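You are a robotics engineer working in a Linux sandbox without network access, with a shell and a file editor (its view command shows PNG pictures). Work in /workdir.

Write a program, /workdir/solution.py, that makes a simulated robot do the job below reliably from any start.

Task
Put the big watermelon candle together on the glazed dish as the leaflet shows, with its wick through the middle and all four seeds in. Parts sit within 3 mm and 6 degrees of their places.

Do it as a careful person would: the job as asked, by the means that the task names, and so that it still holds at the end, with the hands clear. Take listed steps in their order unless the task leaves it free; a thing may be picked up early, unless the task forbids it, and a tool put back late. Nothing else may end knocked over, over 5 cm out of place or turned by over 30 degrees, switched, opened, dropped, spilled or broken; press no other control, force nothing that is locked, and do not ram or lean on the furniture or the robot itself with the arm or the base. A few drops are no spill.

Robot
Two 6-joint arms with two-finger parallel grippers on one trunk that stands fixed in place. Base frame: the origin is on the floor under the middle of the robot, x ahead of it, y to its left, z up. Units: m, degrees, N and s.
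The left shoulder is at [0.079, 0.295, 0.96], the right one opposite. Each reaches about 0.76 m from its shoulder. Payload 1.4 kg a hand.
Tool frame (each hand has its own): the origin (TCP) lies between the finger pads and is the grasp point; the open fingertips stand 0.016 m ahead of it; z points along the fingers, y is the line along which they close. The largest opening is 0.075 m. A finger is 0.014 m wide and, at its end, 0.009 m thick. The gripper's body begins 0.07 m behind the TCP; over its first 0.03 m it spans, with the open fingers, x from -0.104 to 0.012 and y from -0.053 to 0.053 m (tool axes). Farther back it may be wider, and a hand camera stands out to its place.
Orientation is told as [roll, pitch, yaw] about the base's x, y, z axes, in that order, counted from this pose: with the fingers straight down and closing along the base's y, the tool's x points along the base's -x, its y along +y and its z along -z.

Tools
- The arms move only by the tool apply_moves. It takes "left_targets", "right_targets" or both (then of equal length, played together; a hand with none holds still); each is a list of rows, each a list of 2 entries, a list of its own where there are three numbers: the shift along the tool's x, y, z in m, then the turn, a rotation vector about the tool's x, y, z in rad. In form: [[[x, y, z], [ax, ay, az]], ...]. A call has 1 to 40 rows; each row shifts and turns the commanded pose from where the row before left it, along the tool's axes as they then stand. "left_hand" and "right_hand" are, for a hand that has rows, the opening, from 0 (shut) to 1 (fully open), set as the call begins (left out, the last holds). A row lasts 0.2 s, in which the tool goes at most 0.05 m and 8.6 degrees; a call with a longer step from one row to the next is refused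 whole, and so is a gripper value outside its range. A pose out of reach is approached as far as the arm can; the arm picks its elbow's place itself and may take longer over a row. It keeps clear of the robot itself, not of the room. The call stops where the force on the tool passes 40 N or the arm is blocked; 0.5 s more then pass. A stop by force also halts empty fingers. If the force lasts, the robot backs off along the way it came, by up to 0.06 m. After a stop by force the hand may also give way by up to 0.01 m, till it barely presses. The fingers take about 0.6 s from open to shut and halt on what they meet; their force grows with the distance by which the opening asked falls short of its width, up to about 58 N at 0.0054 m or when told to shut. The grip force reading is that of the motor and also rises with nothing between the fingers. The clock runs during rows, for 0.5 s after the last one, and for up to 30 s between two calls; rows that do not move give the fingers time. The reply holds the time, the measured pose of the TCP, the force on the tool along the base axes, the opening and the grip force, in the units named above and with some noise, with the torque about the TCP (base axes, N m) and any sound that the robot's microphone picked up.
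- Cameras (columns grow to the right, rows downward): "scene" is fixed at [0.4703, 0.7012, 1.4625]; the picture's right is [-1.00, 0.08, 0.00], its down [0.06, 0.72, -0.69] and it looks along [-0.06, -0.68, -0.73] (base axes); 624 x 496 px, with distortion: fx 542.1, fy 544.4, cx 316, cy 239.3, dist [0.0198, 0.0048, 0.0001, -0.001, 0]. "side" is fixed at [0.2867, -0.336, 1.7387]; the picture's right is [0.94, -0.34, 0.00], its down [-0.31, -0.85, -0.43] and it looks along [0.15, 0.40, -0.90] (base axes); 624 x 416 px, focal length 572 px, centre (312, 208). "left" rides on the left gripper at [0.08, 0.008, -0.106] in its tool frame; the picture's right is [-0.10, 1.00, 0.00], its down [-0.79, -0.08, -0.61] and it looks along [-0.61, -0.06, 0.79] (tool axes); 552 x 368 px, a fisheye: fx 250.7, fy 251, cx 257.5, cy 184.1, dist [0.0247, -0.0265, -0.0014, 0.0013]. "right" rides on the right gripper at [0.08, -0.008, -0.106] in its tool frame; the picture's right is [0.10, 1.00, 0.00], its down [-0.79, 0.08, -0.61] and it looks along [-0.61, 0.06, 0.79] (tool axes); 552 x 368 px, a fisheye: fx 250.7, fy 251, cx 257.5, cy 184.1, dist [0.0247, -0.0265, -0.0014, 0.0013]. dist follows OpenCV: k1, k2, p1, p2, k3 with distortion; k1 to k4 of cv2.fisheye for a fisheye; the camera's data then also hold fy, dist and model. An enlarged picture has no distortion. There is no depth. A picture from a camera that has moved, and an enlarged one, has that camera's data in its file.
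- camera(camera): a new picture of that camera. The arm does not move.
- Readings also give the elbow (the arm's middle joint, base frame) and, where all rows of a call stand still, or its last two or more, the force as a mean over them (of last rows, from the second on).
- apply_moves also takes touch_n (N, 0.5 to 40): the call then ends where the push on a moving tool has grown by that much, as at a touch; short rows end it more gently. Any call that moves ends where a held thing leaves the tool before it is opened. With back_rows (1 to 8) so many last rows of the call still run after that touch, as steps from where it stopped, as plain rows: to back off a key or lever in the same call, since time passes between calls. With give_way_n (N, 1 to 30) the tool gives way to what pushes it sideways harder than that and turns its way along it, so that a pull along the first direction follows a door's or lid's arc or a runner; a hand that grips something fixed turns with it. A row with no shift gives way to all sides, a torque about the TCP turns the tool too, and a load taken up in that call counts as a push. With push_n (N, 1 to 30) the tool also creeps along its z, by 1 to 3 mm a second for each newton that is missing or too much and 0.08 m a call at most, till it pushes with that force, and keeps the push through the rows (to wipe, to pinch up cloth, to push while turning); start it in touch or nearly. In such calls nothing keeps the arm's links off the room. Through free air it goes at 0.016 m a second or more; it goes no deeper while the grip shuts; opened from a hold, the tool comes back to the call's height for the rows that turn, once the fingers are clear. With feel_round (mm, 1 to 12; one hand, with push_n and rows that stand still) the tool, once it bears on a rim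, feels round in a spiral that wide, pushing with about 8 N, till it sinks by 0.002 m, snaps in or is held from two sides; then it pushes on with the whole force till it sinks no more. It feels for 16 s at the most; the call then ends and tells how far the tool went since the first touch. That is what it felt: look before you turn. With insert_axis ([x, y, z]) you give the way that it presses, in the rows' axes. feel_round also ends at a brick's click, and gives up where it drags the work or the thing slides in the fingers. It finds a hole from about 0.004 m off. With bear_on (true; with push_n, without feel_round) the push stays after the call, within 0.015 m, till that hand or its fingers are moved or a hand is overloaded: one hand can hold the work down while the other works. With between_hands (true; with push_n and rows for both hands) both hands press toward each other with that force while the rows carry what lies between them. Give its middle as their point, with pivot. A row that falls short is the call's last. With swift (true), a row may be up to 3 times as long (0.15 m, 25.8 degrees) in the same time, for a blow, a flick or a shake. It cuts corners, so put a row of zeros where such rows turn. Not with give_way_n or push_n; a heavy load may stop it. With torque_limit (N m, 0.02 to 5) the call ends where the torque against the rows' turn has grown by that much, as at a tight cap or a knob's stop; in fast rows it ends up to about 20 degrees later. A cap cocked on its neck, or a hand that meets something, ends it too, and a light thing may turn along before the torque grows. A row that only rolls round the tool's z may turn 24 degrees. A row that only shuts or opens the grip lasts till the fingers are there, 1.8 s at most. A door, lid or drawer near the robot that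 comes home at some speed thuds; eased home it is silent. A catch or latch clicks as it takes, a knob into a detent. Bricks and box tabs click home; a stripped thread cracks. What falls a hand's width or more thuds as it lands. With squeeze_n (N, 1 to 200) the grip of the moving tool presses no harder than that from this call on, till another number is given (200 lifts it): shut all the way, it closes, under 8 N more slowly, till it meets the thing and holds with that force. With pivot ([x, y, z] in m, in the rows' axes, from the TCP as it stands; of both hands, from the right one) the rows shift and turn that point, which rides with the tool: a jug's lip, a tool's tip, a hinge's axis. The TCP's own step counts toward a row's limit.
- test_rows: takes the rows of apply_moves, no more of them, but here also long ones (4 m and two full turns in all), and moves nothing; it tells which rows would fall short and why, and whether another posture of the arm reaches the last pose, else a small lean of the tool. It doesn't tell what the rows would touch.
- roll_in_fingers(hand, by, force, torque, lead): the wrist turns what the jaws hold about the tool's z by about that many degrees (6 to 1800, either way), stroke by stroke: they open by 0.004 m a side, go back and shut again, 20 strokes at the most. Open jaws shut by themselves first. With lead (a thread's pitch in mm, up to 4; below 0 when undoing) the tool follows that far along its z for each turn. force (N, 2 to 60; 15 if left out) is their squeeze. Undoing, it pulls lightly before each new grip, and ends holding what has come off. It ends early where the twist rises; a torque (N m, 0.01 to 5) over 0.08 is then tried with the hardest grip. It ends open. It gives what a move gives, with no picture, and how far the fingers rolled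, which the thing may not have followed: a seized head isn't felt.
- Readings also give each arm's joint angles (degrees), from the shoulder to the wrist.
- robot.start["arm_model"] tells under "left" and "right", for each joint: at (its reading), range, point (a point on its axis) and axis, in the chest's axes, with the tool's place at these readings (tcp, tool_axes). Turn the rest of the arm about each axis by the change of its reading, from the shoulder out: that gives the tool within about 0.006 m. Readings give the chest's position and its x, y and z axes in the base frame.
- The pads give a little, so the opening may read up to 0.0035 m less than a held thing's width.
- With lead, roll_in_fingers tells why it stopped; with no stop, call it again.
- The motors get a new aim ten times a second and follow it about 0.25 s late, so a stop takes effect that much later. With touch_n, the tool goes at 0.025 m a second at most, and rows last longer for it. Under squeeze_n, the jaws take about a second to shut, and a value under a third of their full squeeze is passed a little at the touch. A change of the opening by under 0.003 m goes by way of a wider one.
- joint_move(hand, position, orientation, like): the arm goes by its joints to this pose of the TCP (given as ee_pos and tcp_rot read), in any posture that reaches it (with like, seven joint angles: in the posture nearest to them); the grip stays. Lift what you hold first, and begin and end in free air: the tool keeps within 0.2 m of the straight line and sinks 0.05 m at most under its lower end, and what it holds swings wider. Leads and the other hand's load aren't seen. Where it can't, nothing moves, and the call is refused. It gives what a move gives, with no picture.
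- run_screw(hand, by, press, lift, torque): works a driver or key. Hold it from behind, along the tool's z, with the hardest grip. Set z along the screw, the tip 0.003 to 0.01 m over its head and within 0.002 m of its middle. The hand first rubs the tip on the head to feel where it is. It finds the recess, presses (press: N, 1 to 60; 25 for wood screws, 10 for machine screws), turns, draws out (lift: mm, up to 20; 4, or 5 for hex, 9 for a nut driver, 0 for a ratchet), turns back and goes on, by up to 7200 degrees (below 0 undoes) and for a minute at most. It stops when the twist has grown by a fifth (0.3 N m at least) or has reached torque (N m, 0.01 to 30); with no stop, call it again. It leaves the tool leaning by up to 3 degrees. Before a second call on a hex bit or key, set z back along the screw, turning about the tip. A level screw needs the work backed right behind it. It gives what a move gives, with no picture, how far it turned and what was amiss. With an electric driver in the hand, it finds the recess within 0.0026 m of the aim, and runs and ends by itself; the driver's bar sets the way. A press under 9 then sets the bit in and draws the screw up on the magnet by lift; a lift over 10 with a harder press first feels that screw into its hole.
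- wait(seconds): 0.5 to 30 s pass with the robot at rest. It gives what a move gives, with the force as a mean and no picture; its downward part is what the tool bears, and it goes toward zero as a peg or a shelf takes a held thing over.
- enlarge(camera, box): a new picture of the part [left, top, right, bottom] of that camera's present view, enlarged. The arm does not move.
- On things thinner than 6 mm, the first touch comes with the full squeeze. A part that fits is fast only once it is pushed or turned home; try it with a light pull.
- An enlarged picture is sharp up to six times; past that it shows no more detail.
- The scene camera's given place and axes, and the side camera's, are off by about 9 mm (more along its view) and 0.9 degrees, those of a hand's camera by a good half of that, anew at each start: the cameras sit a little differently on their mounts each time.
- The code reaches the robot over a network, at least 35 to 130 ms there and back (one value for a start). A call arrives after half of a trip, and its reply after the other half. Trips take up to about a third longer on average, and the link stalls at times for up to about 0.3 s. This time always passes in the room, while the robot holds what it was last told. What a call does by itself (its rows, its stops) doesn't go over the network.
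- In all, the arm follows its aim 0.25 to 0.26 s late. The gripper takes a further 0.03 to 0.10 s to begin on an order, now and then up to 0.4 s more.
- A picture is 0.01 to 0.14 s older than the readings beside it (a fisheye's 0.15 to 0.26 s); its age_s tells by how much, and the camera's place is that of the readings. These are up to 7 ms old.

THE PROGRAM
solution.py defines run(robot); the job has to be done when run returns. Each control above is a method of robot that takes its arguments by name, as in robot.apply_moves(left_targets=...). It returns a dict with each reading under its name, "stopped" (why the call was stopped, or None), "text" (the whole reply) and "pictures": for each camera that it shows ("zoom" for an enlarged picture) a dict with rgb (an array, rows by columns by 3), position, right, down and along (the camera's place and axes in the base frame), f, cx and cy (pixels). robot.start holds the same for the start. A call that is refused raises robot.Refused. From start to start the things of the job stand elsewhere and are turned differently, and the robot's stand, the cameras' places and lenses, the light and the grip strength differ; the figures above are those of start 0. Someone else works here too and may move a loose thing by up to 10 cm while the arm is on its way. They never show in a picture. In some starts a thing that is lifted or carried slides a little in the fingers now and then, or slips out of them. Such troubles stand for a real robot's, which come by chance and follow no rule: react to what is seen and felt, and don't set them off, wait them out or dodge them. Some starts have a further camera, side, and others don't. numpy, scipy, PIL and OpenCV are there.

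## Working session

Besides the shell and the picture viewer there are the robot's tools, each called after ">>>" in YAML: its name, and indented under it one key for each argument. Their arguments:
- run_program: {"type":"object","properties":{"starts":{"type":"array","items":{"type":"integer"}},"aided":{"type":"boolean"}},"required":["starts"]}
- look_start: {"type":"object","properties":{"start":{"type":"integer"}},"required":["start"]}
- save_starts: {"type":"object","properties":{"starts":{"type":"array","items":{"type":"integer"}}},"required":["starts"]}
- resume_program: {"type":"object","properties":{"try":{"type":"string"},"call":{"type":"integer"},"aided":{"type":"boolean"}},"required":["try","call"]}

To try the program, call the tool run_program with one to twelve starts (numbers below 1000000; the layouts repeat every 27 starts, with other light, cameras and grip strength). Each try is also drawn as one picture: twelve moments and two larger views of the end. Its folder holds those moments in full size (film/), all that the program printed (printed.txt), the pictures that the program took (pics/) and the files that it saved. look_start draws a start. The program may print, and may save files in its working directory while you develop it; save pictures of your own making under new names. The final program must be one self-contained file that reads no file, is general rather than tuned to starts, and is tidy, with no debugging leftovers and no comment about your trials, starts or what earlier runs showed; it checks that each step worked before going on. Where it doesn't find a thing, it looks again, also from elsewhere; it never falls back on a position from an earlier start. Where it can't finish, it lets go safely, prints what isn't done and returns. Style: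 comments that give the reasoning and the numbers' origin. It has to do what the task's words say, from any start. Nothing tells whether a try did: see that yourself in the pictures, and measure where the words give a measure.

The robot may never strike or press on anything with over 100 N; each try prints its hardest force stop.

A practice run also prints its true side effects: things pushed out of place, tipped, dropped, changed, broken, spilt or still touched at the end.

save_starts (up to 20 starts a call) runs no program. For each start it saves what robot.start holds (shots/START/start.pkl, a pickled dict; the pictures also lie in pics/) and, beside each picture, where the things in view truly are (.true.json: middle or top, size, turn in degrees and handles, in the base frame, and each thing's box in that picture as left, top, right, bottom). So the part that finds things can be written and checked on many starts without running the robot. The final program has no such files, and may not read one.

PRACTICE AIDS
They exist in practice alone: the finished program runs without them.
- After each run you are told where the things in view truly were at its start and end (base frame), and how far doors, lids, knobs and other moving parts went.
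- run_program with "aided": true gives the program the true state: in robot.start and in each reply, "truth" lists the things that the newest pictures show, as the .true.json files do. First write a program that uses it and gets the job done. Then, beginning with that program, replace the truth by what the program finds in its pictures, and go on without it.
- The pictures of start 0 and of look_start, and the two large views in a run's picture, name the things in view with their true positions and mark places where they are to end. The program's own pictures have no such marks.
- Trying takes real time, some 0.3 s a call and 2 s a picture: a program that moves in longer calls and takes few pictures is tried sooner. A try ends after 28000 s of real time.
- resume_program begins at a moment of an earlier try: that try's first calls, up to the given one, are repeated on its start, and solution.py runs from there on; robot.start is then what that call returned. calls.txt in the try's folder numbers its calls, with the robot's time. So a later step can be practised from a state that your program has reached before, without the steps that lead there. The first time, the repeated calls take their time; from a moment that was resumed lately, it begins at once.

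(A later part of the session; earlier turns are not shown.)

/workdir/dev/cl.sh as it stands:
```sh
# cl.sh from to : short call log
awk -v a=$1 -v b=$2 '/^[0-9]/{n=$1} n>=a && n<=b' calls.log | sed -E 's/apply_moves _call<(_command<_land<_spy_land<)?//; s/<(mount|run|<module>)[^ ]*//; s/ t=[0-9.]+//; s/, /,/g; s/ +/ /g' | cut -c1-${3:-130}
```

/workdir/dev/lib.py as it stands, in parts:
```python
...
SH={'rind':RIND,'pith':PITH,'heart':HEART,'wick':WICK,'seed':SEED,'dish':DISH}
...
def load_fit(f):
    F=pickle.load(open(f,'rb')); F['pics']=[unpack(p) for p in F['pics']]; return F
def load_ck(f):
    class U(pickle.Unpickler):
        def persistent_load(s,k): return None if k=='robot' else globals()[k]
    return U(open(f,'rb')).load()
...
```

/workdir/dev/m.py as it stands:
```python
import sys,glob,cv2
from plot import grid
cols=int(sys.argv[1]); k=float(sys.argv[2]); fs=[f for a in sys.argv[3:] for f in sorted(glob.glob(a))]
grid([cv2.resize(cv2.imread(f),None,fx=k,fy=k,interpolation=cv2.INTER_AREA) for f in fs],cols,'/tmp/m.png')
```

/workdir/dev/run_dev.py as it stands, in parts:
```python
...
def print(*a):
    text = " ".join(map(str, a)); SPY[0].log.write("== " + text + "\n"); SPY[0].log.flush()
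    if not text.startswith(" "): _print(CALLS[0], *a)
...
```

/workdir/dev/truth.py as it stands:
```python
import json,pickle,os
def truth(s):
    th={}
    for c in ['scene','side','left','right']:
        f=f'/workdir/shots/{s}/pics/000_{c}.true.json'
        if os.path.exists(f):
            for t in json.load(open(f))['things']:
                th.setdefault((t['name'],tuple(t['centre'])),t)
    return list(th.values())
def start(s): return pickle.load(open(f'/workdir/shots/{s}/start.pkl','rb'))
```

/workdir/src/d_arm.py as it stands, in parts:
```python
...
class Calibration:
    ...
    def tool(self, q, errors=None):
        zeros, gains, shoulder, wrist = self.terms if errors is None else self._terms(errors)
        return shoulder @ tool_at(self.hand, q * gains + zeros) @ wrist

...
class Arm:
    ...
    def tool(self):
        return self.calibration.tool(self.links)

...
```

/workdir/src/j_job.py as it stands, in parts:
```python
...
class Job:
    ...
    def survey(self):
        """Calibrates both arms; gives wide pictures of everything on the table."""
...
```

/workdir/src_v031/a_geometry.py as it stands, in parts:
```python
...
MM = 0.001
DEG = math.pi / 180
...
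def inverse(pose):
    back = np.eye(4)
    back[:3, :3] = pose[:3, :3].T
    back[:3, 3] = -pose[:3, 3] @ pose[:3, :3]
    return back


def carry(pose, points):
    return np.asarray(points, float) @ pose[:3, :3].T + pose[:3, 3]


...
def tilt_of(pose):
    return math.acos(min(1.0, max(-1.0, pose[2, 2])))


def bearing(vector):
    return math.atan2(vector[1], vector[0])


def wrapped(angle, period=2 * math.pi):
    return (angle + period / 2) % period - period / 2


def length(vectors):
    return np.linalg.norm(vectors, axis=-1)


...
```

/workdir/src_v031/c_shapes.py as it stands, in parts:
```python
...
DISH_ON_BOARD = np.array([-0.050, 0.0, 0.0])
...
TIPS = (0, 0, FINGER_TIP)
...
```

>>> run_program:
  starts: [65,64,76,55,57,59,60,61,70,78]
  aided: true

```text
start 65: the program ran to its end; ended at 959 s after 381 calls; force stops 0; side effects: none; picture: runs/033_start65/film.png
truly, at the start (base frame, m): wax rind shell middle [0.534, 0.21, 0.761], turned 87.0 degrees; wax pith shell middle [0.481, 0.312, 0.763], turned -87.0 degrees; short wick middle [0.389, 0.214, 0.773], turned 86.0 degrees; wax melon heart middle [0.325, -0.174, 0.766], turned -66.0 degrees; wax seed middle [0.6, -0.084, 0.738], turned -130.0 degrees; wax seed middle [0.49, -0.172, 0.747], turned 122.0 degrees; wax seed middle [0.46, -0.213, 0.747], turned -19.0 degrees; wax seed middle [0.487, -0.333, 0.738], turned -147.0 degrees; glazed candle dish middle [0.385, 0.03, 0.749], turned -90.0 degrees; melon board middle [0.435, 0.03, 0.737], turned -90.0 degrees
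truly, at the end (base frame, m): wax rind shell middle [0.385, 0.03, 0.771], turned 88.0 degrees; wax pith shell middle [0.385, 0.03, 0.78], turned -86.0 degrees; short wick middle [0.384, 0.03, 0.796], turned 79.0 degrees; wax melon heart middle [0.385, 0.03, 0.789], turned 87.0 degrees; wax seed middle [0.398, 0.042, 0.817], turned 42.0 degrees; wax seed middle [0.372, 0.043, 0.817], turned 133.0 degrees; wax seed middle [0.397, 0.016, 0.817], turned -45.0 degrees; wax seed middle [0.371, 0.018, 0.817], turned -137.0 degrees; glazed candle dish middle [0.385, 0.03, 0.749], turned -90.0 degrees
380 left: []
381 TRUE rind 0.0 z0 t0 | pith 0.0 z0 t0 | wick 1.0 z0 t0 | heart 0.0 z0 t0 | seed 0.7 z0 t0 y0 | seed 1.0 z0 t0 y1 | seed 0.5 z0 t0 y3 | seed 0.5 z0 t0 y1

start 64: the program ran to its end; ended at 1633 s after 578 calls; force stops 0; side effects: none; picture: runs/033_start64/film.png
truly, at the start (base frame, m): wax rind shell middle [0.396, 0.255, 0.761], turned -35.0 degrees; wax pith shell middle [0.479, 0.122, 0.763], turned -147.0 degrees; short wick middle [0.51, 0.26, 0.773], turned 158.0 degrees; wax melon heart middle [0.544, -0.416, 0.757], turned 11.0 degrees; wax seed middle [0.595, -0.031, 0.747], turned -37.0 degrees; wax seed middle [0.686, -0.225, 0.747], turned 50.0 degrees; wax seed middle [0.62, -0.298, 0.747], turned -56.0 degrees; wax seed middle [0.431, -0.338, 0.747], turned 81.0 degrees; glazed candle dish middle [0.485, -0.02, 0.749], turned -90.0 degrees; melon board middle [0.535, -0.02, 0.737], turned -90.0 degrees
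truly, at the end (base frame, m): wax rind shell middle [0.485, -0.02, 0.771], turned 131.0 degrees; wax pith shell middle [0.486, -0.02, 0.78], turned 21.0 degrees; short wick middle [0.485, -0.02, 0.796], turned 62.0 degrees; wax melon heart middle [0.485, -0.02, 0.789], turned 86.0 degrees; wax seed middle [0.473, -0.006, 0.817], turned 131.0 degrees; wax seed middle [0.497, -0.034, 0.817], turned -49.0 degrees; wax seed middle [0.499, -0.009, 0.817], turned 42.0 degrees; wax seed middle [0.472, -0.032, 0.817], turned -138.0 degrees
386 the seed stops 6 mm short of its place
453 the seed is not where it was seen
478 the fingers have no room round the seed as it is now seen
577 left: []

start 76: the program ran to its end; ended at 2356 s after 809 calls; force stops 0; side effects: none; picture: runs/033_start76/film.png
truly, at the start (base frame, m): wax rind shell middle [0.577, 0.239, 0.761], turned 126.0 degrees; wax pith shell middle [0.39, 0.292, 0.763], turned 95.0 degrees; short wick middle [0.67, 0.081, 0.773], turned -11.0 degrees; wax melon heart middle [0.519, -0.397, 0.757], turned -137.0 degrees; wax seed middle [0.704, 0.147, 0.733], turned 91.0 degrees; wax seed middle [0.395, -0.088, 0.747], turned 117.0 degrees; wax seed middle [0.417, -0.148, 0.747], turned 145.0 degrees; wax seed middle [0.599, -0.282, 0.747], turned 71.0 degrees; glazed candle dish middle [0.485, 0.03, 0.749], turned -90.0 degrees; melon board middle [0.535, 0.03, 0.737], turned -90.0 degrees
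truly, at the end (base frame, m): wax rind shell middle [0.486, 0.029, 0.771], turned 127.0 degrees; wax pith shell middle [0.486, 0.03, 0.78], turned 155.0 degrees; short wick middle [0.485, 0.031, 0.796], turned -3.0 degrees; wax melon heart middle [0.486, 0.031, 0.789], turned -3.0 degrees; wax seed middle [0.497, 0.018, 0.817], turned -48.0 degrees; wax seed middle [0.474, 0.045, 0.817], turned 134.0 degrees; wax seed middle [0.472, 0.019, 0.817], turned -139.0 degrees; wax seed middle [0.499, 0.043, 0.817], turned 42.0 degrees
303 the seed is not where it was seen
357 the seed is not where it was seen
519 the left arm was stopped: stopped in row 2 (left hand): the held thing left the tool; the commanded pose is now the measured one
662 the left arm does not reach
716 the fingers shut to 0.0 mm on the seed
808 left: []

start 55: the program ran to its end; ended at 812 s after 337 calls; force stops 0; side effects: none; picture: runs/033_start55/film.png
truly, at the start (base frame, m): wax rind shell middle [0.512, 0.333, 0.761], turned 52.0 degrees; wax pith shell middle [0.389, 0.228, 0.763], turned 1.0 degrees; short wick middle [0.447, -0.022, 0.773], turned 68.0 degrees; wax melon heart middle [0.533, 0.001, 0.766], turned 59.0 degrees; wax seed middle [0.47, -0.087, 0.747], turned -99.0 degrees; wax seed middle [0.512, -0.116, 0.747], turned 144.0 degrees; wax seed middle [0.346, -0.166, 0.747], turned 10.0 degrees; wax seed middle [0.307, -0.213, 0.747], turned -77.0 degrees; glazed candle dish middle [0.385, 0.08, 0.749], turned -90.0 degrees; melon board middle [0.435, 0.08, 0.737], turned -90.0 degrees; melon leaflet middle [0.707, 0.096, 0.863], turned -91.0 degrees
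truly, at the end (base frame, m): wax rind shell middle [0.385, 0.08, 0.771], turned 55.0 degrees; wax pith shell middle [0.385, 0.08, 0.78], turned -1.0 degrees; short wick middle [0.385, 0.08, 0.796], turned 74.0 degrees; wax melon heart middle [0.386, 0.08, 0.789], turned -154.0 degrees; wax seed middle [0.403, 0.074, 0.817], turned -21.0 degrees; wax seed middle [0.38, 0.063, 0.817], turned -108.0 degrees; wax seed middle [0.368, 0.086, 0.817], turned 161.0 degrees; wax seed middle [0.392, 0.097, 0.817], turned 73.0 degrees; glazed candle dish middle [0.385, 0.08, 0.749], turned -90.0 degrees; melon board middle [0.435, 0.08, 0.737], turned -90.0 degrees
143 DROP heart from dish [147.2 -77.8  20.2] in _land<_spy_land<step<rise<take
143 the heart slipped out of the fingers
336 left: []
337 TRUE rind 0.0 z0 t0 | pith 0.0 z0 t0 | wick 0.0 z0 t0 | heart 1.0 z0 t0 | seed 0.7 z0 t0 y-2 | seed 1.0 z0 t0 y1 | seed 0.4 z0 t0 y0 | seed 1.1 z0 t0 y2

start 57: the program ran to its end; ended at 831 s after 346 calls; force stops 0; side effects: none; picture: runs/033_start57/film.png
truly, at the start (base frame, m): wax rind shell middle [0.537, 0.178, 0.761], turned -68.0 degrees; wax pith shell middle [0.325, 0.366, 0.763], turned 58.0 degrees; short wick middle [0.538, 0.264, 0.773], turned 89.0 degrees; wax melon heart middle [0.526, -0.097, 0.766], turned 51.0 degrees; wax seed middle [0.551, 0.019, 0.747], turned -163.0 degrees; wax seed middle [0.285, -0.022, 0.747], turned 118.0 degrees; wax seed middle [0.359, -0.202, 0.747], turned 20.0 degrees; wax seed middle [0.376, -0.262, 0.747], turned 167.0 degrees; glazed candle dish middle [0.385, 0.08, 0.749], turned -90.0 degrees; melon board middle [0.435, 0.08, 0.737], turned -90.0 degrees; melon leaflet middle [0.72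, 0.08, 0.863], turned -90.0 degrees
truly, at the end (base frame, m): wax rind shell middle [0.385, 0.081, 0.771], turned -70.0 degrees; wax pith shell middle [0.385, 0.081, 0.78], turned 55.0 degrees; short wick middle [0.385, 0.081, 0.796], turned -157.0 degrees; wax melon heart middle [0.385, 0.081, 0.789], turned 81.0 degrees; wax seed middle [0.37, 0.07, 0.817], turned -145.0 degrees; wax seed middle [0.4, 0.091, 0.817], turned 35.0 degrees; wax seed middle [0.395, 0.066, 0.817], turned -54.0 degrees; wax seed middle [0.374, 0.095, 0.817], turned 127.0 degrees; glazed candle dish middle [0.385, 0.08, 0.749], turned -90.0 degrees; melon board middle [0.435, 0.08, 0.737], turned -90.0 degrees
345 left: []
346 TRUE rind 1.0 z0 t0 | pith 1.0 z0 t0 | wick 1.0 z0 t0 | heart 1.0 z0 t0 | seed 0.8 z0 t0 y-1 | seed 0.3 z0 t0 y-1 | seed 1.2 z0 t0 y0 | seed 0.3 z0 t0 y1

start 59: the program ran to its end; ended at 934 s after 378 calls; force stops 0; side effects: none; picture: runs/033_start59/film.png
truly, at the start (base frame, m): wax rind shell middle [0.51, 0.216, 0.761], turned 3.0 degrees; wax pith shell middle [0.387, 0.236, 0.763], turned 0.0 degrees; short wick middle [0.582, 0.214, 0.773], turned -8.0 degrees; wax melon heart middle [0.566, 0.111, 0.766], turned -135.0 degrees; wax seed middle [0.571, 0.023, 0.747], turned -77.0 degrees; wax seed middle [0.361, -0.15, 0.747], turned -23.0 degrees; wax seed middle [0.455, -0.281, 0.747], turned -70.0 degrees; wax seed middle [0.426, -0.348, 0.747], turned 97.0 degrees; glazed candle dish middle [0.435, -0.02, 0.749], turned -90.0 degrees; melon board middle [0.485, -0.02, 0.737], turned -90.0 degrees
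truly, at the end (base frame, m): wax rind shell middle [0.436, -0.022, 0.771], turned -88.0 degrees; wax pith shell middle [0.435, -0.021, 0.78], turned 65.0 degrees; short wick middle [0.435, -0.021, 0.796], turned 5.0 degrees; wax melon heart middle [0.435, -0.02, 0.789], turned -177.0 degrees; wax seed middle [0.447, -0.007, 0.817], turned 49.0 degrees; wax seed middle [0.421, -0.008, 0.817], turned 139.0 degrees; wax seed middle [0.423, -0.034, 0.817], turned -132.0 degrees; wax seed middle [0.448, -0.033, 0.817], turned -41.0 degrees
377 left: []

start 60: the program ran to its end; ended at 707 s after 307 calls; force stops 0; side effects: none; picture: runs/033_start60/film.png
truly, at the start (base frame, m): wax rind shell middle [0.546, 0.11, 0.761], turned 94.0 degrees; wax pith shell middle [0.321, 0.257, 0.763], turned -14.0 degrees; short wick middle [0.498, 0.256, 0.773], turned -112.0 degrees; wax melon heart middle [0.286, -0.227, 0.766], turned -70.0 degrees; wax seed middle [0.44, -0.182, 0.747], turned 172.0 degrees; wax seed middle [0.551, -0.216, 0.747], turned -92.0 degrees; wax seed middle [0.484, -0.313, 0.747], turned 172.0 degrees; wax seed middle [0.48, -0.427, 0.738], turned 7.0 degrees; glazed candle dish middle [0.385, -0.02, 0.749], turned -90.0 degrees; melon board middle [0.435, -0.02, 0.737], turned -90.0 degrees
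truly, at the end (base frame, m): wax rind shell middle [0.385, -0.02, 0.771], turned 93.0 degrees; wax pith shell middle [0.385, -0.019, 0.78], turned -9.0 degrees; short wick middle [0.385, -0.02, 0.796], turned -82.0 degrees; wax melon heart middle [0.385, -0.02, 0.789], turned 80.0 degrees; wax seed middle [0.374, -0.004, 0.817], turned 124.0 degrees; wax seed middle [0.395, -0.035, 0.817], turned -56.0 degrees; wax seed middle [0.369, -0.03, 0.817], turned -145.0 degrees; wax seed middle [0.399, -0.009, 0.817], turned 33.0 degrees
306 left: []

start 61: the program ran to its end; ended at 981 s after 422 calls; force stops 0; side effects: none; picture: runs/033_start61/film.png
truly, at the start (base frame, m): wax rind shell middle [0.568, 0.218, 0.761], turned 83.0 degrees; wax pith shell middle [0.428, 0.216, 0.763], turned -113.0 degrees; short wick middle [0.473, 0.137, 0.773], turned -72.0 degrees; wax melon heart middle [0.626, -0.196, 0.766], turned 9.0 degrees; wax seed middle [0.624, 0.104, 0.747], turned 109.0 degrees; wax seed middle [0.56, -0.128, 0.747], turned -103.0 degrees; wax seed middle [0.486, -0.213, 0.747], turned 116.0 degrees; wax seed middle [0.428, -0.38, 0.738], turned 86.0 degrees; glazed candle dish middle [0.435, 0.03, 0.749], turned -90.0 degrees; melon board middle [0.485, 0.03, 0.737], turned -90.0 degrees
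truly, at the end (base frame, m): wax rind shell middle [0.435, 0.03, 0.771], turned -21.0 degrees; wax pith shell middle [0.436, 0.031, 0.78], turned -113.0 degrees; short wick middle [0.435, 0.031, 0.796], turned -70.0 degrees; wax melon heart middle [0.435, 0.031, 0.789], turned 13.0 degrees; wax seed middle [0.445, 0.046, 0.817], turned 57.0 degrees; wax seed middle [0.425, 0.015, 0.817], turned -122.0 degrees; wax seed middle [0.451, 0.021, 0.817], turned -32.0 degrees; wax seed middle [0.42, 0.041, 0.817], turned 146.0 degrees
57 the rind is no longer where it was
283 the seed has turned in the fingers
421 left: []

start 70: the program ran to its end; ended at 3609 s after 1090 calls; force stops 0; side effects: none; picture: runs/033_start70/film.png
truly, at the start (base frame, m): wax rind shell middle [0.553, 0.182, 0.761], turned 161.0 degrees; wax pith shell middle [0.392, 0.32, 0.763], turned 77.0 degrees; short wick middle [0.31, 0.205, 0.773], turned -108.0 degrees; wax melon heart middle [0.465, -0.266, 0.766], turned 27.0 degrees; wax seed middle [0.489, -0.021, 0.747], turned 67.0 degrees; wax seed middle [0.417, -0.119, 0.747], turned 137.0 degrees; wax seed middle [0.284, -0.184, 0.747], turned -111.0 degrees; wax seed middle [0.396, -0.236, 0.747], turned 12.0 degrees; glazed candle dish middle [0.385, 0.08, 0.749], turned -90.0 degrees; melon board middle [0.435, 0.08, 0.737], turned -90.0 degrees; melon leaflet middle [0.724, 0.105, 0.863], turned -90.0 degrees
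truly, at the end (base frame, m): wax rind shell middle [0.386, 0.079, 0.771], turned 162.0 degrees; wax pith shell middle [0.387, 0.079, 0.78], turned 76.0 degrees; short wick middle [0.387, 0.079, 0.796], turned -110.0 degrees; wax melon heart middle [0.387, 0.079, 0.789], turned 86.0 degrees; wax seed middle [0.4, 0.091, 0.82], turned -141.0 degrees; wax seed middle [0.373, 0.067, 0.817], turned -139.0 degrees; wax seed middle [0.375, 0.092, 0.817], turned 132.0 degrees; wax seed middle [0.399, 0.066, 0.817], turned -49.0 degrees; glazed candle dish middle [0.385, 0.08, 0.749], turned -90.0 degrees; melon board middle [0.435, 0.08, 0.737], turned -90.0 degrees
253 the fingers shut to 0.0 mm on the seed
307 the fingers shut to 8.5 mm on the seed
332 the fingers shut to 7.1 mm on the seed
362 the fingers shut to 7.1 mm on the seed
425 the seed is not where it was seen
451 the seed is not where it was seen
472 the seed is not where it was seen
497 the seed is not where it was seen
515 the fingers have no room round the seed as it is now seen
538 the seed is not where it was seen
562 the seed is not where it was seen
586 the seed is not where it was seen
611 the seed is not where it was seen
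638 the seed is not where it was seen
662 the seed is not where it was seen
685 the seed is not where it was seen
773 not in place: seed
1087 GIVE UP the seed is not to be found
1089 left: ['seed']
1090 TRUE rind 1.4 z0 t0 | pith 2.2 z0 t0 | wick 2.2 z0 t0 | heart 2.2 z0 t0 | seed 1.6 z3 t83 y178 | seed 2.1 z0 t0 y0 | seed 2.8 z0 t0 y1 | seed 2.0 z0 t0 y0

start 78: the program ran to its end; ended at 793 s after 321 calls; force stops 0; side effects: none; picture: runs/033_start78/film.png
truly, at the start (base frame, m): wax rind shell middle [0.491, 0.224, 0.761], turned 28.0 degrees; wax pith shell middle [0.313, 0.291, 0.763], turned 169.0 degrees; short wick middle [0.452, 0.129, 0.773], turned -53.0 degrees; wax melon heart middle [0.487, -0.081, 0.766], turned -24.0 degrees; wax seed middle [0.442, 0.025, 0.747], turned -28.0 degrees; wax seed middle [0.285, -0.022, 0.747], turned -130.0 degrees; wax seed middle [0.403, -0.186, 0.747], turned -60.0 degrees; wax seed middle [0.346, -0.206, 0.747], turned -34.0 degrees; glazed candle dish middle [0.335, 0.13, 0.749], turned -90.0 degrees; melon board middle [0.385, 0.13, 0.737], turned -90.0 degrees; melon leaflet middle [0.666, 0.144, 0.863], turned -91.0 degrees
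truly, at the end (base frame, m): wax rind shell middle [0.336, 0.13, 0.771], turned 165.0 degrees; wax pith shell middle [0.335, 0.131, 0.78], turned 165.0 degrees; short wick middle [0.335, 0.131, 0.796], turned -49.0 degrees; wax melon heart middle [0.336, 0.131, 0.789], turned 4.0 degrees; wax seed middle [0.349, 0.119, 0.817], turned -43.0 degrees; wax seed middle [0.322, 0.143, 0.817], turned 140.0 degrees; wax seed middle [0.324, 0.118, 0.817], turned -131.0 degrees; wax seed middle [0.347, 0.144, 0.817], turned 51.0 degrees; glazed candle dish middle [0.335, 0.13, 0.749], turned -90.0 degrees; melon board middle [0.385, 0.13, 0.737], turned -90.0 degrees
320 left: []
321 TRUE rind 1.0 z0 t0 | pith 1.0 z0 t0 | wick 1.0 z0 t0 | heart 1.4 z0 t0 | seed 1.0 z0 t0 y-2 | seed 1.3 z0 t0 y1 | seed 2.1 z0 t0 y0 | seed 0.2 z0 t0 y2
```

```bash
cd /workdir/runs/033_start70; cat > ../../dev/tr.py <<'EOF'
# truth and belief of the loose seeds at each checkpoint
from lib import *
import os
R=sys.argv[1]; lo,hi=int(sys.argv[2]),int(sys.argv[3]); kind=sys.argv[4] if len(sys.argv)>4 else 'seed'
S=pickle.load(open(R+'/survey.pkl','rb'))
d=S['board']+DISH_ON_BOARD-[t['centre'] for t in S['truth'] if 'dish' in t['name']][0]; d[2]=0
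for f in sorted(glob.glob(R+'/fit_*.pkl')):
    n=int(os.path.basename(f)[4:8])
    if not lo<=n<=hi or kind not in f or not ('recognise' in f or 'shift' in f): continue
    F=pickle.load(open(f,'rb')); mid=carry(F['pose'],SH[kind].middle); T=[t for t in F['truth'] or [] if kind in t['name']]
    t=min(T,key=lambda t:length(np.array(t['centre'])+d-mid)) if T else None
    print(n,os.path.basename(f)[14:-4][-9:],f"{F.get('ok',0):.2f} est {np.round((mid-d)/MM).astype(int)} t{tilt_of(F['pose'])/DEG:.0f} y{wrapped(bearing(F['pose'][:,0])/DEG+180,360):.0f}", t and f"true {np.round(np.array(t['centre'])/MM).astype(int)} t{t['tilt']} y{t['yaw']:.0f}")
EOF
cd ../../dev; OMP_NUM_THREADS=1 python3 tr.py ../runs/033_start70 170 780
```

```text
172 recognise 0.87 est [ 417 -119  747] t0 y137 true [ 417 -119  747] t0 y137
175 recognise 0.88 est [ 417 -118  747] t2 y135 true [ 417 -119  747] t0 y137
178 recognise 0.82 est [ 396 -236  747] t0 y12 true [ 396 -236  747] t0 y12
181 recognise 0.81 est [ 396 -236  747] t1 y10 true [ 396 -236  747] t0 y12
184 recognise 0.68 est [ 285 -183  747] t0 y-111 true [ 284 -184  747] t0 y-111
187 recognise 0.77 est [ 285 -184  747] t1 y-111 true [ 284 -184  747] t0 y-111
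198 eed_shift 0.00 est [ 286 -183  766] t1 y-110 true [ 285 -184  766] t0 y-110
202 eed_shift 0.00 est [376  91 834] t0 y132 true [375  90 834] t2 y133
221 eed_shift 0.00 est [ 416 -120  766] t2 y137 true [ 415 -120  765] t0 y136
225 eed_shift 0.00 est [376  66 833] t0 y-138 true [376  65 833] t1 y-139
264 recognise 0.85 est [478 -20 742] t91 y65 true [479 -19 742] t90 y64
267 recognise 0.93 est [478 -19 742] t88 y63 true [479 -19 742] t90 y64
279 eed_shift 0.00 est [ 398 -235  767] t1 y13 true [ 397 -236  766] t1 y12
283 eed_shift 0.00 est [400  68 834] t1 y-48 true [400  67 834] t2 y-49
316 recognise 0.94 est [480 -17 742] t91 y63 true [480 -18 742] t90 y63
321 recognise 0.94 est [481 -18 742] t91 y63 true [480 -18 742] t90 y63
342 recognise 0.63 est [479 -17 746] t90 y40 true [481 -17 746] t90 y-69
347 recognise 0.55 est [482 -17 747] t0 y124 true [481 -17 746] t90 y-69
351 recognise 0.59 est [480 -13 746] t91 y48 true [481 -17 746] t90 y-69
371 recognise 0.92 est [481 -18 746] t90 y38 true [480 -20 746] t90 y-105
374 recognise 0.73 est [483 -16 747] t1 y-167 true [480 -20 746] t90 y-105
378 recognise 0.88 est [477 -22 742] t90 y30 true [480 -20 746] t90 y-105
383 recognise 0.62 est [478 -19 747] t0 y-79 true [480 -20 746] t90 y-105
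408 recognise 0.88 est [ 443 -200  745] t89 y4 true [ 442 -200  746] t90 y146
411 recognise 0.63 est [ 441 -197  746] t85 y176 true [ 442 -200  746] t90 y146
414 recognise 0.59 est [ 442 -200  747] t0 y113 true [ 442 -200  746] t90 y146
418 recognise 0.69 est [ 436 -197  747] t0 y100 true [ 442 -200  746] t90 y146
433 recognise 0.73 est [ 440 -200  747] t1 y97 true [ 442 -200  746] t90 y146
436 recognise 0.69 est [ 441 -199  747] t1 y-77 true [ 442 -200  746] t90 y146
441 recognise 0.62 est [ 445 -201  742] t90 y87 true [ 442 -200  746] t90 y146
445 recognise 0.58 est [ 438 -203  747] t0 y-58 true [ 442 -200  746] t90 y146
459 recognise 0.62 est [ 442 -198  745] t87 y6 true [ 442 -200  746] t90 y146
462 recognise 0.92 est [ 444 -199  746] t90 y11 true [ 442 -200  746] t90 y146
465 recognise 0.62 est [ 440 -197  747] t87 y46 true [ 442 -200  746] t90 y146
480 recognise 0.85 est [ 442 -200  745] t90 y2 true [ 442 -200  746] t90 y146
483 recognise 0.74 est [ 440 -200  745] t94 y-174 true [ 442 -200  746] t90 y146
486 recognise 0.58 est [ 442 -199  747] t1 y113 true [ 442 -200  746] t90 y146
491 recognise 0.59 est [ 443 -199  742] t90 y93 true [ 442 -200  746] t90 y146
505 recognise 0.75 est [ 438 -199  745] t92 y-177 true [ 442 -200  746] t90 y146
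509 recognise 0.66 est [ 442 -198  746] t86 y176 true [ 442 -200  746] t90 y146
523 recognise 0.76 est [ 444 -198  746] t87 y112 true [ 442 -200  746] t90 y146
526 recognise 0.69 est [ 440 -200  742] t91 y1 true [ 442 -200  746] t90 y146
529 recognise 0.00 est [ 440 -200  742] t91 y1 true [ 442 -200  746] t90 y146
532 recognise 0.86 est [ 448 -200  743] t87 y-1 true [ 442 -200  746] t90 y146
546 recognise 0.73 est [ 447 -203  743] t89 y3 true [ 442 -200  746] t90 y146
549 recognise 0.64 est [ 444 -199  747] t88 y72 true [ 442 -200  746] t90 y146
552 recognise 0.64 est [ 442 -197  746] t86 y177 true [ 442 -200  746] t90 y146
555 recognise 0.00 est [ 442 -197  746] t86 y177 true [ 442 -200  746] t90 y146
570 recognise 0.63 est [ 446 -198  742] t91 y-179 true [ 442 -200  746] t90 y146
573 recognise 0.57 est [ 441 -200  747] t1 y73 true [ 442 -200  746] t90 y146
576 recognise 0.92 est [ 443 -199  746] t90 y-168 true [ 442 -200  746] t90 y146
579 recognise 0.00 est [ 443 -199  746] t90 y-168 true [ 442 -200  746] t90 y146
594 recognise 0.76 est [ 444 -198  746] t88 y119 true [ 442 -200  746] t90 y146
597 recognise 0.72 est [ 444 -202  742] t92 y-177 true [ 442 -200  746] t90 y146
600 recognise 0.64 est [ 442 -197  746] t85 y176 true [ 442 -200  746] t90 y146
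605 recognise 0.62 est [ 443 -199  742] t90 y92 true [ 442 -200  746] t90 y146
619 recognise 0.63 est [ 440 -200  742] t90 y1 true [ 442 -200  746] t90 y146
622 recognise 0.64 est [ 442 -197  746] t86 y177 true [ 442 -200  746] t90 y146
627 recognise 0.65 est [ 441 -197  747] t0 y-125 true [ 442 -200  746] t90 y146
631 recognise 0.92 est [ 444 -200  746] t90 y176 true [ 442 -200  746] t90 y146
646 recognise 0.75 est [ 444 -198  746] t89 y143 true [ 442 -200  746] t90 y146
649 recognise 0.65 est [ 440 -200  742] t91 y2 true [ 442 -200  746] t90 y146
652 recognise 0.68 est [ 442 -198  746] t88 y-180 true [ 442 -200  746] t90 y146
655 recognise 0.00 est [ 442 -198  746] t88 y-180 true [ 442 -200  746] t90 y146
670 recognise 0.75 est [ 444 -202  742] t92 y-177 true [ 442 -200  746] t90 y146
673 recognise 0.61 est [ 441 -198  746] t86 y177 true [ 442 -200  746] t90 y146
676 recognise 0.86 est [ 447 -200  743] t86 y-1 true [ 442 -200  746] t90 y146
679 recognise 0.00 est [ 447 -200  743] t86 y-1 true [ 442 -200  746] t90 y146
693 recognise 0.62 est [ 443 -201  747] t1 y-102 true [ 442 -200  746] t90 y146
696 recognise 0.84 est [ 444 -202  742] t90 y-178 true [ 442 -200  746] t90 y146
699 recognise 0.00 est [ 444 -202  742] t90 y-178 true [ 442 -200  746] t90 y146
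703 recognise 0.62 est [ 441 -199  747] t1 y-102 true [ 442 -200  746] t90 y146
727 recognise 0.66 est [350 -33 745] t90 y141 true [348 -34 746] t90 y-144
730 recognise 0.67 est [353 -37 743] t89 y138 true [348 -34 746] t90 y-144
735 recognise 0.00 est [353 -37 743] t89 y138 true [348 -34 746] t90 y-144
741 recognise 0.69 est [347 -35 747] t1 y51 true [348 -34 746] t90 y-144
752 eed_shift 0.00 est [347 -34 764] t0 y49 true [348 -33 764] t89 y-167
756 eed_shift 0.00 est [399  91 834] t0 y42 true [400  91 835] t89 y-163
```

```bash
cd /workdir/runs/033_start70; sh ../../dev/cl.sh 238 254 130 | grep -v "^ turn"; python3 ../../dev/m.py 5 0.48 'fit_02[45]*seed__refit.jpg' 'fit_0264*seed_recognise.jpg' 'fit_03[4-8]*seed_recognise.jpg' 'fit_04[0-3]*seed_recognise.jpg' 'fit_0462*seed_recognise.jpg' 'fit_074*seed_recognise.jpg' 'fit_075*seed_shift.jpg' 
```

```text
238 enlarge zoom<check_seats<move_one<_spy_move<advance<_spy_advance 
== seed ('0.93',array([-0.2, 0.2,-0. ,-0. , 0. ,-0.5]))
== move seed
239 joint_move take_aim<take<move_one<_spy_move<advance<_spy_advance 
240 open_to<take<move_one<_spy_move<advance left n=3 p=[0.297,0.3788,1.0041] F=[-0.8,0.4,-0.4] w=0.0233 g=0.0 
241 glide<_travel right n=7 p=[0.3627,0.0776,0.8737] F=[-2.8,-3.6,-2.1] w=0.016 g=0.0 
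242 glide<_travel right n=25 p=[0.2956,-0.3927,1.0046] F=[-0.4,-0.6,-0.1] w=0.016 g=0.1 
243 glide<_travel left n=27 p=[0.5007,-0.0277,0.8095] F=[1.5,-0.2,-0.9] w=0.0233 g=0.0 
244 glide<_travel left n=7 p=[0.4937,-0.0247,0.7925] F=[-5.6,2.1,0.0] w=0.0233 g=0.1 
245 camera look<look<_close_in<take<move_one<_spy_move 
246 enlarge zoom<_close_in<take<move_one<_spy_move<advance 
247 step<settle left n=11 p=[0.494,-0.0267,0.7953] F=[1.4,-0.1,-1.5] w=0.0233 g=0.0 
248 step<settle left n=12 p=[0.4898,-0.0243,0.7939] F=[-5.2,2.4,-1.5] w=0.0233 g=0.1 
249 step<settle left n=19 p=[0.4882,-0.0239,0.7732] F=[0.9,-0.1,1.5] w=0.0234 g=0.1 
250 step<settle left n=13 p=[0.4921,-0.0258,0.7739] F=[3.5,-1.8,0.6] w=0.0233 g=0.2 
251 enlarge zoom<_close_in<take<move_one<_spy_move<advance 
252 step<settle left n=12 p=[0.4915,-0.0256,0.7737] F=[-2.4,2.1,1.4] w=0.0233 g=0.2 
253 open_to<take<move_one<_spy_move<advance left n=3 p=[0.4895,-0.0245,0.7737] F=[-2.8,1.2,1.1] w=0.0 g=40.7 
== the fingers shut to 0.0 mm on the seed
254 joint_move take_aim<recover<advance<_spy_advance<build 
```

View /tmp/m.png

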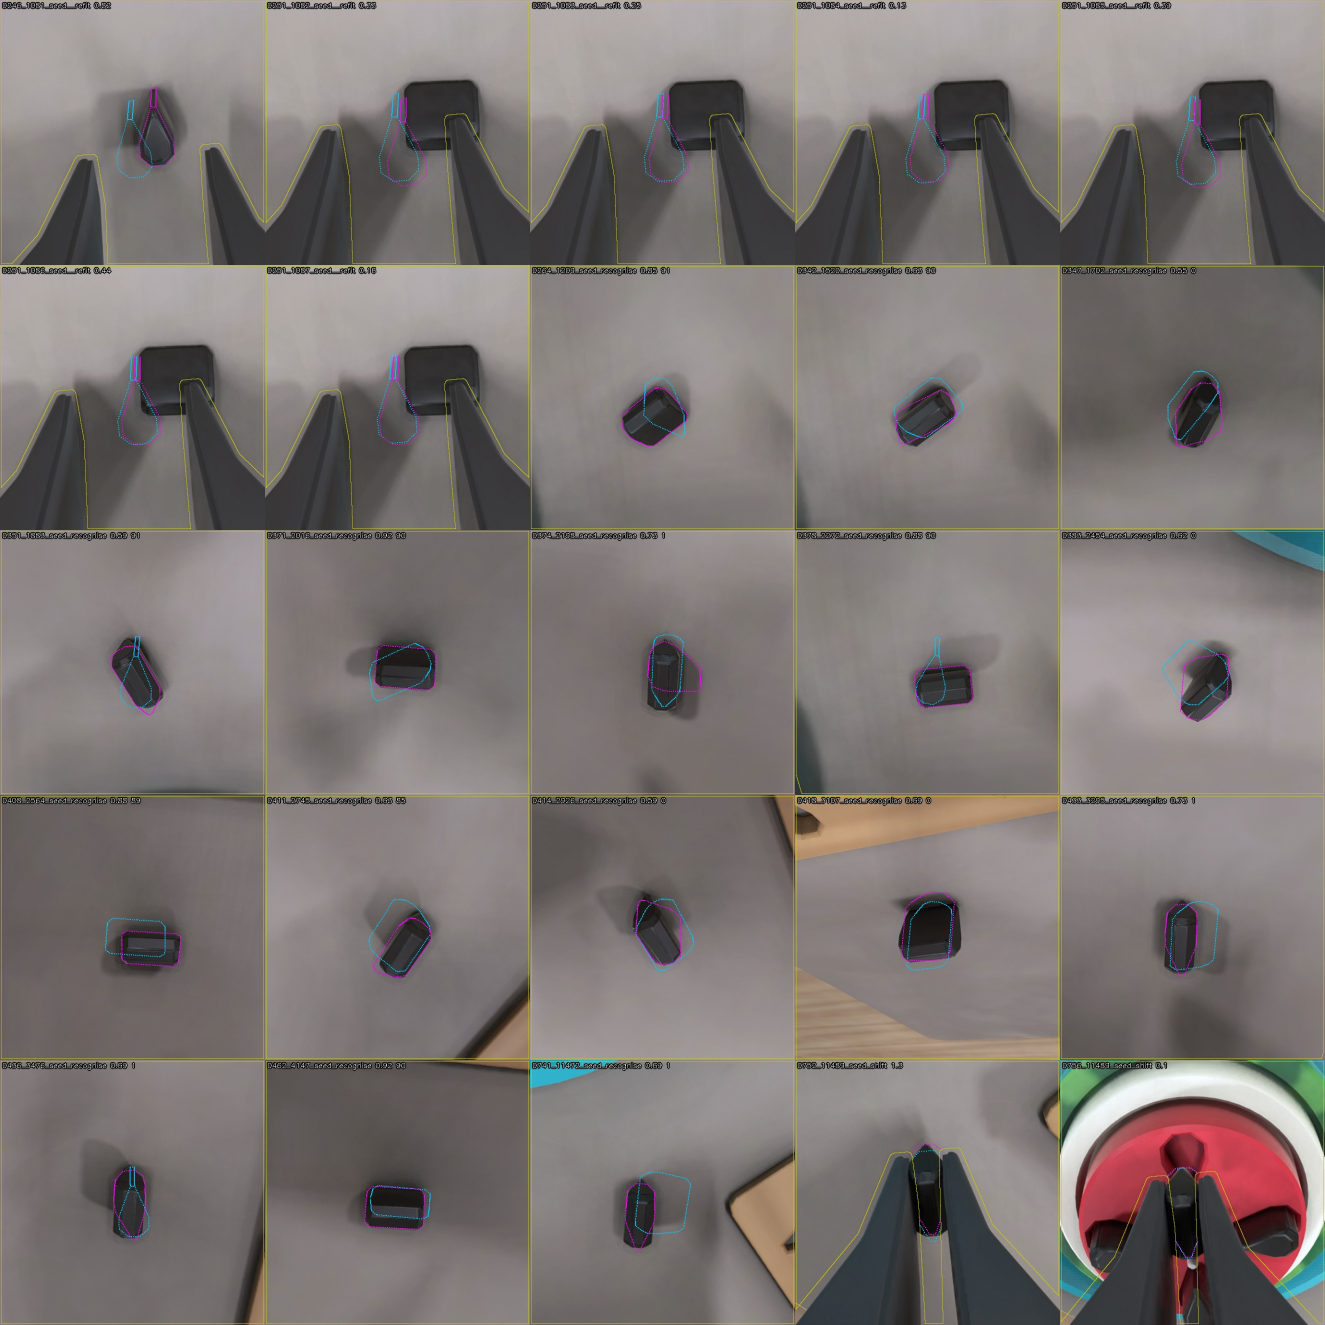

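```bash
cd /workdir/runs/033_start70; sh ../../dev/cl.sh 243 253 150; grep "^024[56]\|^0251" fits.log | cut -c1-150; cd ../../dev; cat > /tmp/t3.py <<'EOF'
import sys; sys.path.insert(0,'/workdir/dev')
from lib import *
R='/workdir/runs/033_start70'
job,n,T=load_ck(R+'/ck_0238.pkl')
L=pickle.load(open(R+'/lands.pkl','rb'))
arm=[a for a in job.arms if a.hand=='left'][0]
F=load_fit(glob.glob(R+'/fit_0246*seed__refit.pkl')[0]); print('seed',F['pose'][:3,3],F['guess'][:3,3],bearing(F['pose'][:,0])/DEG,[ (t['centre'],t['yaw']) for t in F['truth'] if 'seed' in t['name']], job.room.board)
for l in L:
    if 243<=l['call']<=252:
        print(l['call'],np.round(l['q']/DEG,0),[ (carry(inverse(F['pose'])@arm.calibration.tool(l[k]),TIPS)/MM).round(1) for k in ('q0','start','end','q')], (l['leads']/DEG).round(2)[:,1:4].ravel())
EOF
OMP_NUM_THREADS=1 python3 /tmp/t3.py
```

```text
243 glide<_travel left n=27 p=[0.5007,-0.0277,0.8095] F=[1.5,-0.2,-0.9] w=0.0233 g=0.0 
 turn -48.0 71.7 -58.3 -6.6 -6.1 115.1 miss 0.02 0.38 -1.01 -0.72 0.05 -0.15 mm [ 5.7 -2.8 1.8]
244 glide<_travel left n=7 p=[0.4937,-0.0247,0.7925] F=[-5.6,2.1,0.0] w=0.0233 g=0.1 
 turn -0.0 0.5 2.7 -1.9 -0.0 0.2 miss -0.04 -0.19 0.39 0.03 0.00 0.26 mm [-1.2 0.4 -0.2]
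245 camera look<look<_close_in<take<move_one<_spy_move 
246 enlarge zoom<_close_in<take<move_one<_spy_move<advance 
247 step<settle left n=11 p=[0.494,-0.0267,0.7953] F=[1.4,-0.1,-1.5] w=0.0233 g=0.0 
 turn 0.0 0.0 0.0 0.0 -0.8 -1.3 miss 0.09 0.15 -0.66 0.14 -0.07 -0.01 mm [ 2.3 -0.5 1.8]
248 step<settle left n=12 p=[0.4898,-0.0243,0.7939] F=[-5.2,2.4,-1.5] w=0.0233 g=0.1 
 turn 0.0 0.0 0.0 0.8 0.0 0.7 miss -0.00 -0.14 0.49 0.00 0.02 0.10 mm [-1.6 0.9 -1.1]
249 step<settle left n=19 p=[0.4882,-0.0239,0.7732] F=[0.9,-0.1,1.5] w=0.0234 g=0.1 
 turn 0.0 0.0 5.1 -6.7 0.0 0.7 miss -0.05 0.16 -0.53 1.39 0.00 0.05 mm [-3.2 1.2 0.4]
250 step<settle left n=13 p=[0.4921,-0.0258,0.7739] F=[3.5,-1.8,0.6] w=0.0233 g=0.2 
 turn -0.7 0.0 0.0 -0.9 0.8 0.7 miss 0.12 0.00 -0.26 0.17 -0.12 0.07 mm [1.2 0.3 1.3]
251 enlarge zoom<_close_in<take<move_one<_spy_move<advance 
252 step<settle left n=12 p=[0.4915,-0.0256,0.7737] F=[-2.4,2.1,1.4] w=0.0233 g=0.2 
 turn 0.0 0.0 0.7 0.0 -0.7 -0.7 miss 0.08 -0.16 0.10 -0.36 0.16 0.05 mm [2. 0.3 1. ]
253 open_to<take<move_one<_spy_move<advance left n=3 p=[0.4895,-0.0245,0.7737] F=[-2.8,1.2,1.1] w=0.0 g=40.7 
== the fingers shut to 0.0 mm on the seed
0245_1079__take_bearings look sup 0.98 n 125 moved [ 2.9 -0.8  1.8 -0.1 -0.3 -0. ] at [449.4 -68.3 904.5]
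0245_1080_dish_follow_dish look sup 1.00 n 42 moved [-0.1  0.1  0.2  0.1  0.4  0. ] at [369.   85.7 739.2]
0246_1081_seed__refit _close_in sup 0.82 n 129 moved [-6.  -0.  -0.1  0.   0.2 -0.5] at [470.5 -15.2 738.9]
0251_1082_seed__refit _close_in sup 0.33 n 129 moved [-1.   1.6  0.2 -0.1 -0.  -0.1] at [469.5 -13.6 739.1]
0251_1083_seed__refit _close_in sup 0.25 n 129 moved [-0.7  0.7 -0.  -0.1  0.1 -0.2] at [469.7 -14.5 738.9]
0251_1084_seed__refit _close_in sup 0.13 n 129 moved [-0.8  0.2 -0.   0.1 -0.2  0.1] at [470.5 -15.  738.9]
0251_1085_seed__refit _close_in sup 0.39 n 129 moved [-0.6  1.   0.1 -0.3 -0.2 -0.3] at [469.9 -13.4 739. ]
0251_1086_seed__refit _close_in sup 0.44 n 129 moved [-0.6  0.3  0.1 -0.2 -0.2 -0.2] at [469.  -14.9 739. ]
0251_1087_seed__refit _close_in sup 0.16 n 129 moved [-0.3  0.5  0.1  0.   0.1  0. ] at [470.2 -15.6 739. ]
seed [ 0.47 -0.02  0.74] [ 0.48 -0.02  0.74] -113.34796423605383 [([0.489, -0.021, 0.747], 67.0), ([0.373, 0.067, 0.817], -139.0), ([0.375, 0.092, 0.817], 132.0), ([0.396, -0.236, 0.747], 12.0)] [0.42 0.09 0.74]
243 [-29.  66.  45.  63. -11. 101.] [array([-287. , -332.9,  241.3]), array([-287. , -332.9,  241.3]), array([-4.4,  5. , 44.1]), array([-3.9, 11.6, 45.5])] [ 1.58  0.8   1.37 -2.25 -1.24 -1.34]
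244 [-29.  66.  48.  61. -11. 101.] [array([-3.9, 11.6, 45.5]), array([-3.9, 11.6, 45.5]), array([-4.4,  5.2, 29.1]), array([-4.2,  3.8, 29. ])] [ 1.52  0.84  1.41 -2.28 -1.15 -1.25]
247 [-29.  67.  47.  62. -12. 100.] [array([-4.2,  3.8, 29. ]), array([-4.2,  3.8, 29. ]), array([-2. ,  2.6, 29.9]), array([-2.3,  5. , 31.6])] [ 1.52  0.78  1.41 -2.28 -1.17 -1.25]
248 [-29.  66.  48.  62. -12. 100.] [array([-2.3,  5. , 31.6]), array([-2.3,  4.7, 31.6]), array([-2.7,  1.8, 31.5]), array([-2.9, -0.1, 30.6])] [ 1.52  0.78  1.41 -2.28 -1.17 -1.25]
249 [-29.  67.  52.  57. -12. 101.] [array([-2.9, -0.1, 30.6]), array([-2.9, -0.4, 30.6]), array([-2.9,  2.4,  9.1]), array([-2.9, -1.2,  9.7])] [ 1.52  0.78  1.41 -2.28 -1.17 -1.25]
250 [-29.  67.  52.  56. -11. 101.] [array([-2.9, -1.2,  9.7]), array([-6.3, -0.7,  9.8]), array([-2.2,  2.4,  8.9]), array([-2.8,  3.3, 10.2])] [ 1.52  0.96  1.32 -2.28 -1.1  -1.46]
252 [-29.  66.  52.  56. -11. 100.] [array([-2.8,  3.3, 10.2]), array([-3.3,  5.3, 11.4]), array([-1.7,  0.8,  9.1]), array([-2.7,  2.7, 10. ])] [ 1.52  0.96  1.3  -2.28 -1.1  -1.52]
```

```bash
cd /workdir/dev; export OMP_NUM_THREADS=1; python3 tr.py ../runs/033_start76 200 810 | awk '{print}' | cut -c1-100; grep "^== " ../runs/033_start76/calls.log | grep -v "==   \(seed\|heart\|wick\|rind\|pith\) " | sed -n '12,80p' | cut -c4-40 | tr '\n' '|'
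```

```text
203 recognise 0.88 est [ 599 -282  747] t0 y72 true [ 599 -282  747] t0 y71
208 recognise 0.87 est [703 150 734] t92 y-86 true [704 147 733] t90 y91
214 recognise 0.94 est [704 147 733] t88 y92 true [704 147 733] t90 y91
219 recognise 0.81 est [708 147 733] t89 y94 true [704 147 733] t90 y91
232 eed_shift 0.00 est [397 -87 769] t1 y116 true [395 -87 769] t0 y116
236 eed_shift 0.00 est [472  43 836] t0 y133 true [471  43 836] t0 y134
258 eed_shift 0.00 est [ 416 -147  765] t1 y146 true [ 415 -149  765] t1 y145
262 eed_shift 0.00 est [472  19 834] t0 y-138 true [473  19 833] t0 y-138
291 recognise 0.98 est [400 -49 747] t1 y41 true [399 -49 747] t0 y41
296 recognise 0.81 est [399 -49 747] t0 y41 true [399 -49 747] t0 y41
323 recognise 0.99 est [ 416 -108  747] t1 y44 true [ 416 -108  747] t0 y44
326 recognise 0.88 est [ 417 -108  747] t1 y43 true [ 416 -108  747] t0 y44
338 eed_shift 0.00 est [ 416 -108  765] t1 y51 true [ 416 -107  767] t12 y54
342 eed_shift 0.00 est [498  43 832] t0 y42 true [500  45 834] t14 y45
375 recognise 0.00 est [552  75 747] t0 y-180 true [498  43 817] t0 y42
380 recognise 0.00 est [552  75 747] t0 y-180 true [498  43 817] t0 y42
385 recognise 0.00 est [346 -94 738] t0 y-180 true [471  20 817] t0 y-138
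388 recognise 0.00 est [346 -94 738] t0 y-180 true [471  20 817] t0 y-138
391 recognise 0.00 est [347 -81 738] t0 y-180 true [471  20 817] t0 y-138
394 recognise 0.00 est [347 -81 738] t0 y-180 true [471  20 817] t0 y-138
436 recognise 0.00 est [346 -86 738] t0 y-180 true [471  20 817] t0 y-138
439 recognise 0.00 est [346 -86 738] t0 y-180 true [471  20 817] t0 y-138
442 recognise 0.00 est [ 346 -105  738] t0 y-180 true [471  20 817] t0 y-138
445 recognise 0.00 est [ 346 -105  738] t0 y-180 true [471  20 817] t0 y-138
450 recognise 0.00 est [404  37 747] t0 y-180 true [471  20 817] t0 y-138
455 recognise 0.00 est [404  37 747] t0 y-180 true [471  20 817] t0 y-138
500 recognise 0.87 est [702 150 734] t92 y-86 true [704 147 733] t90 y91
506 recognise 0.93 est [704 146 733] t88 y92 true [704 147 733] t90 y91
511 recognise 0.69 est [705 146 733] t89 y96 true [704 147 733] t90 y91
538 recognise 0.00 est [550  79 747] t0 y-180 true [498  43 817] t0 y42
543 recognise 0.00 est [550  79 747] t0 y-180 true [498  43 817] t0 y42
586 recognise 0.00 est [346 -86 738] t0 y-180 true [471  20 817] t0 y-138
589 recognise 0.00 est [346 -86 738] t0 y-180 true [471  20 817] t0 y-138
592 recognise 0.00 est [ 346 -106  738] t0 y-180 true [471  20 817] t0 y-138
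595 recognise 0.00 est [ 346 -106  738] t0 y-180 true [471  20 817] t0 y-138
600 recognise 0.00 est [404  38 747] t0 y-180 true [471  20 817] t0 y-138
605 recognise 0.00 est [404  38 747] t0 y-180 true [471  20 817] t0 y-138
650 recognise 0.84 est [708 147 733] t90 y-2 true [709 148 733] t90 y-1
656 recognise 0.88 est [707 148 734] t88 y-2 true [709 148 733] t90 y-1
670 recognise 0.70 est [709 151 737] t89 y-179 true [709 148 733] t90 y-1
701 recognise 0.82 est [407 -75 742] t90 y31 true [406 -76 742] t90 y31
704 recognise 0.96 est [407 -75 742] t88 y32 true [406 -76 742] t90 y31
725 recognise 0.96 est [405 -80 742] t87 y45 true [404 -79 742] t90 y44
730 recognise 0.72 est [405 -78 742] t91 y46 true [404 -79 742] t90 y44
755 recognise 0.97 est [408 -75 747] t1 y32 true [408 -75 747] t0 y32
758 recognise 0.90 est [408 -74 747] t0 y33 true [408 -75 747] t0 y32
770 eed_shift 0.00 est [404 -76 766] t1 y30 true [406 -73 770] t1 y31
774 eed_shift 0.00 est [498  18 832] t0 y-49 true [499  16 836] t1 y-48
  short 1.7 [-2.  -0.4  1.7 -0.8  1.6|move seed|move seed|the seed is not where it was seen|move seed|  short 1.3 [-1.1 -0.5  1.3 -0.9  1.1|move seed|the seed is not where it was seen|move seed|the left arm was stopped: stopped in |move seed|the left arm does not reach|move seed|move seed|the fingers shut to 0.0 mm on the see|move seed|move seed|  short -0.4 [-1.4  0.6 -0.4  1.   1.|left: []|
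```

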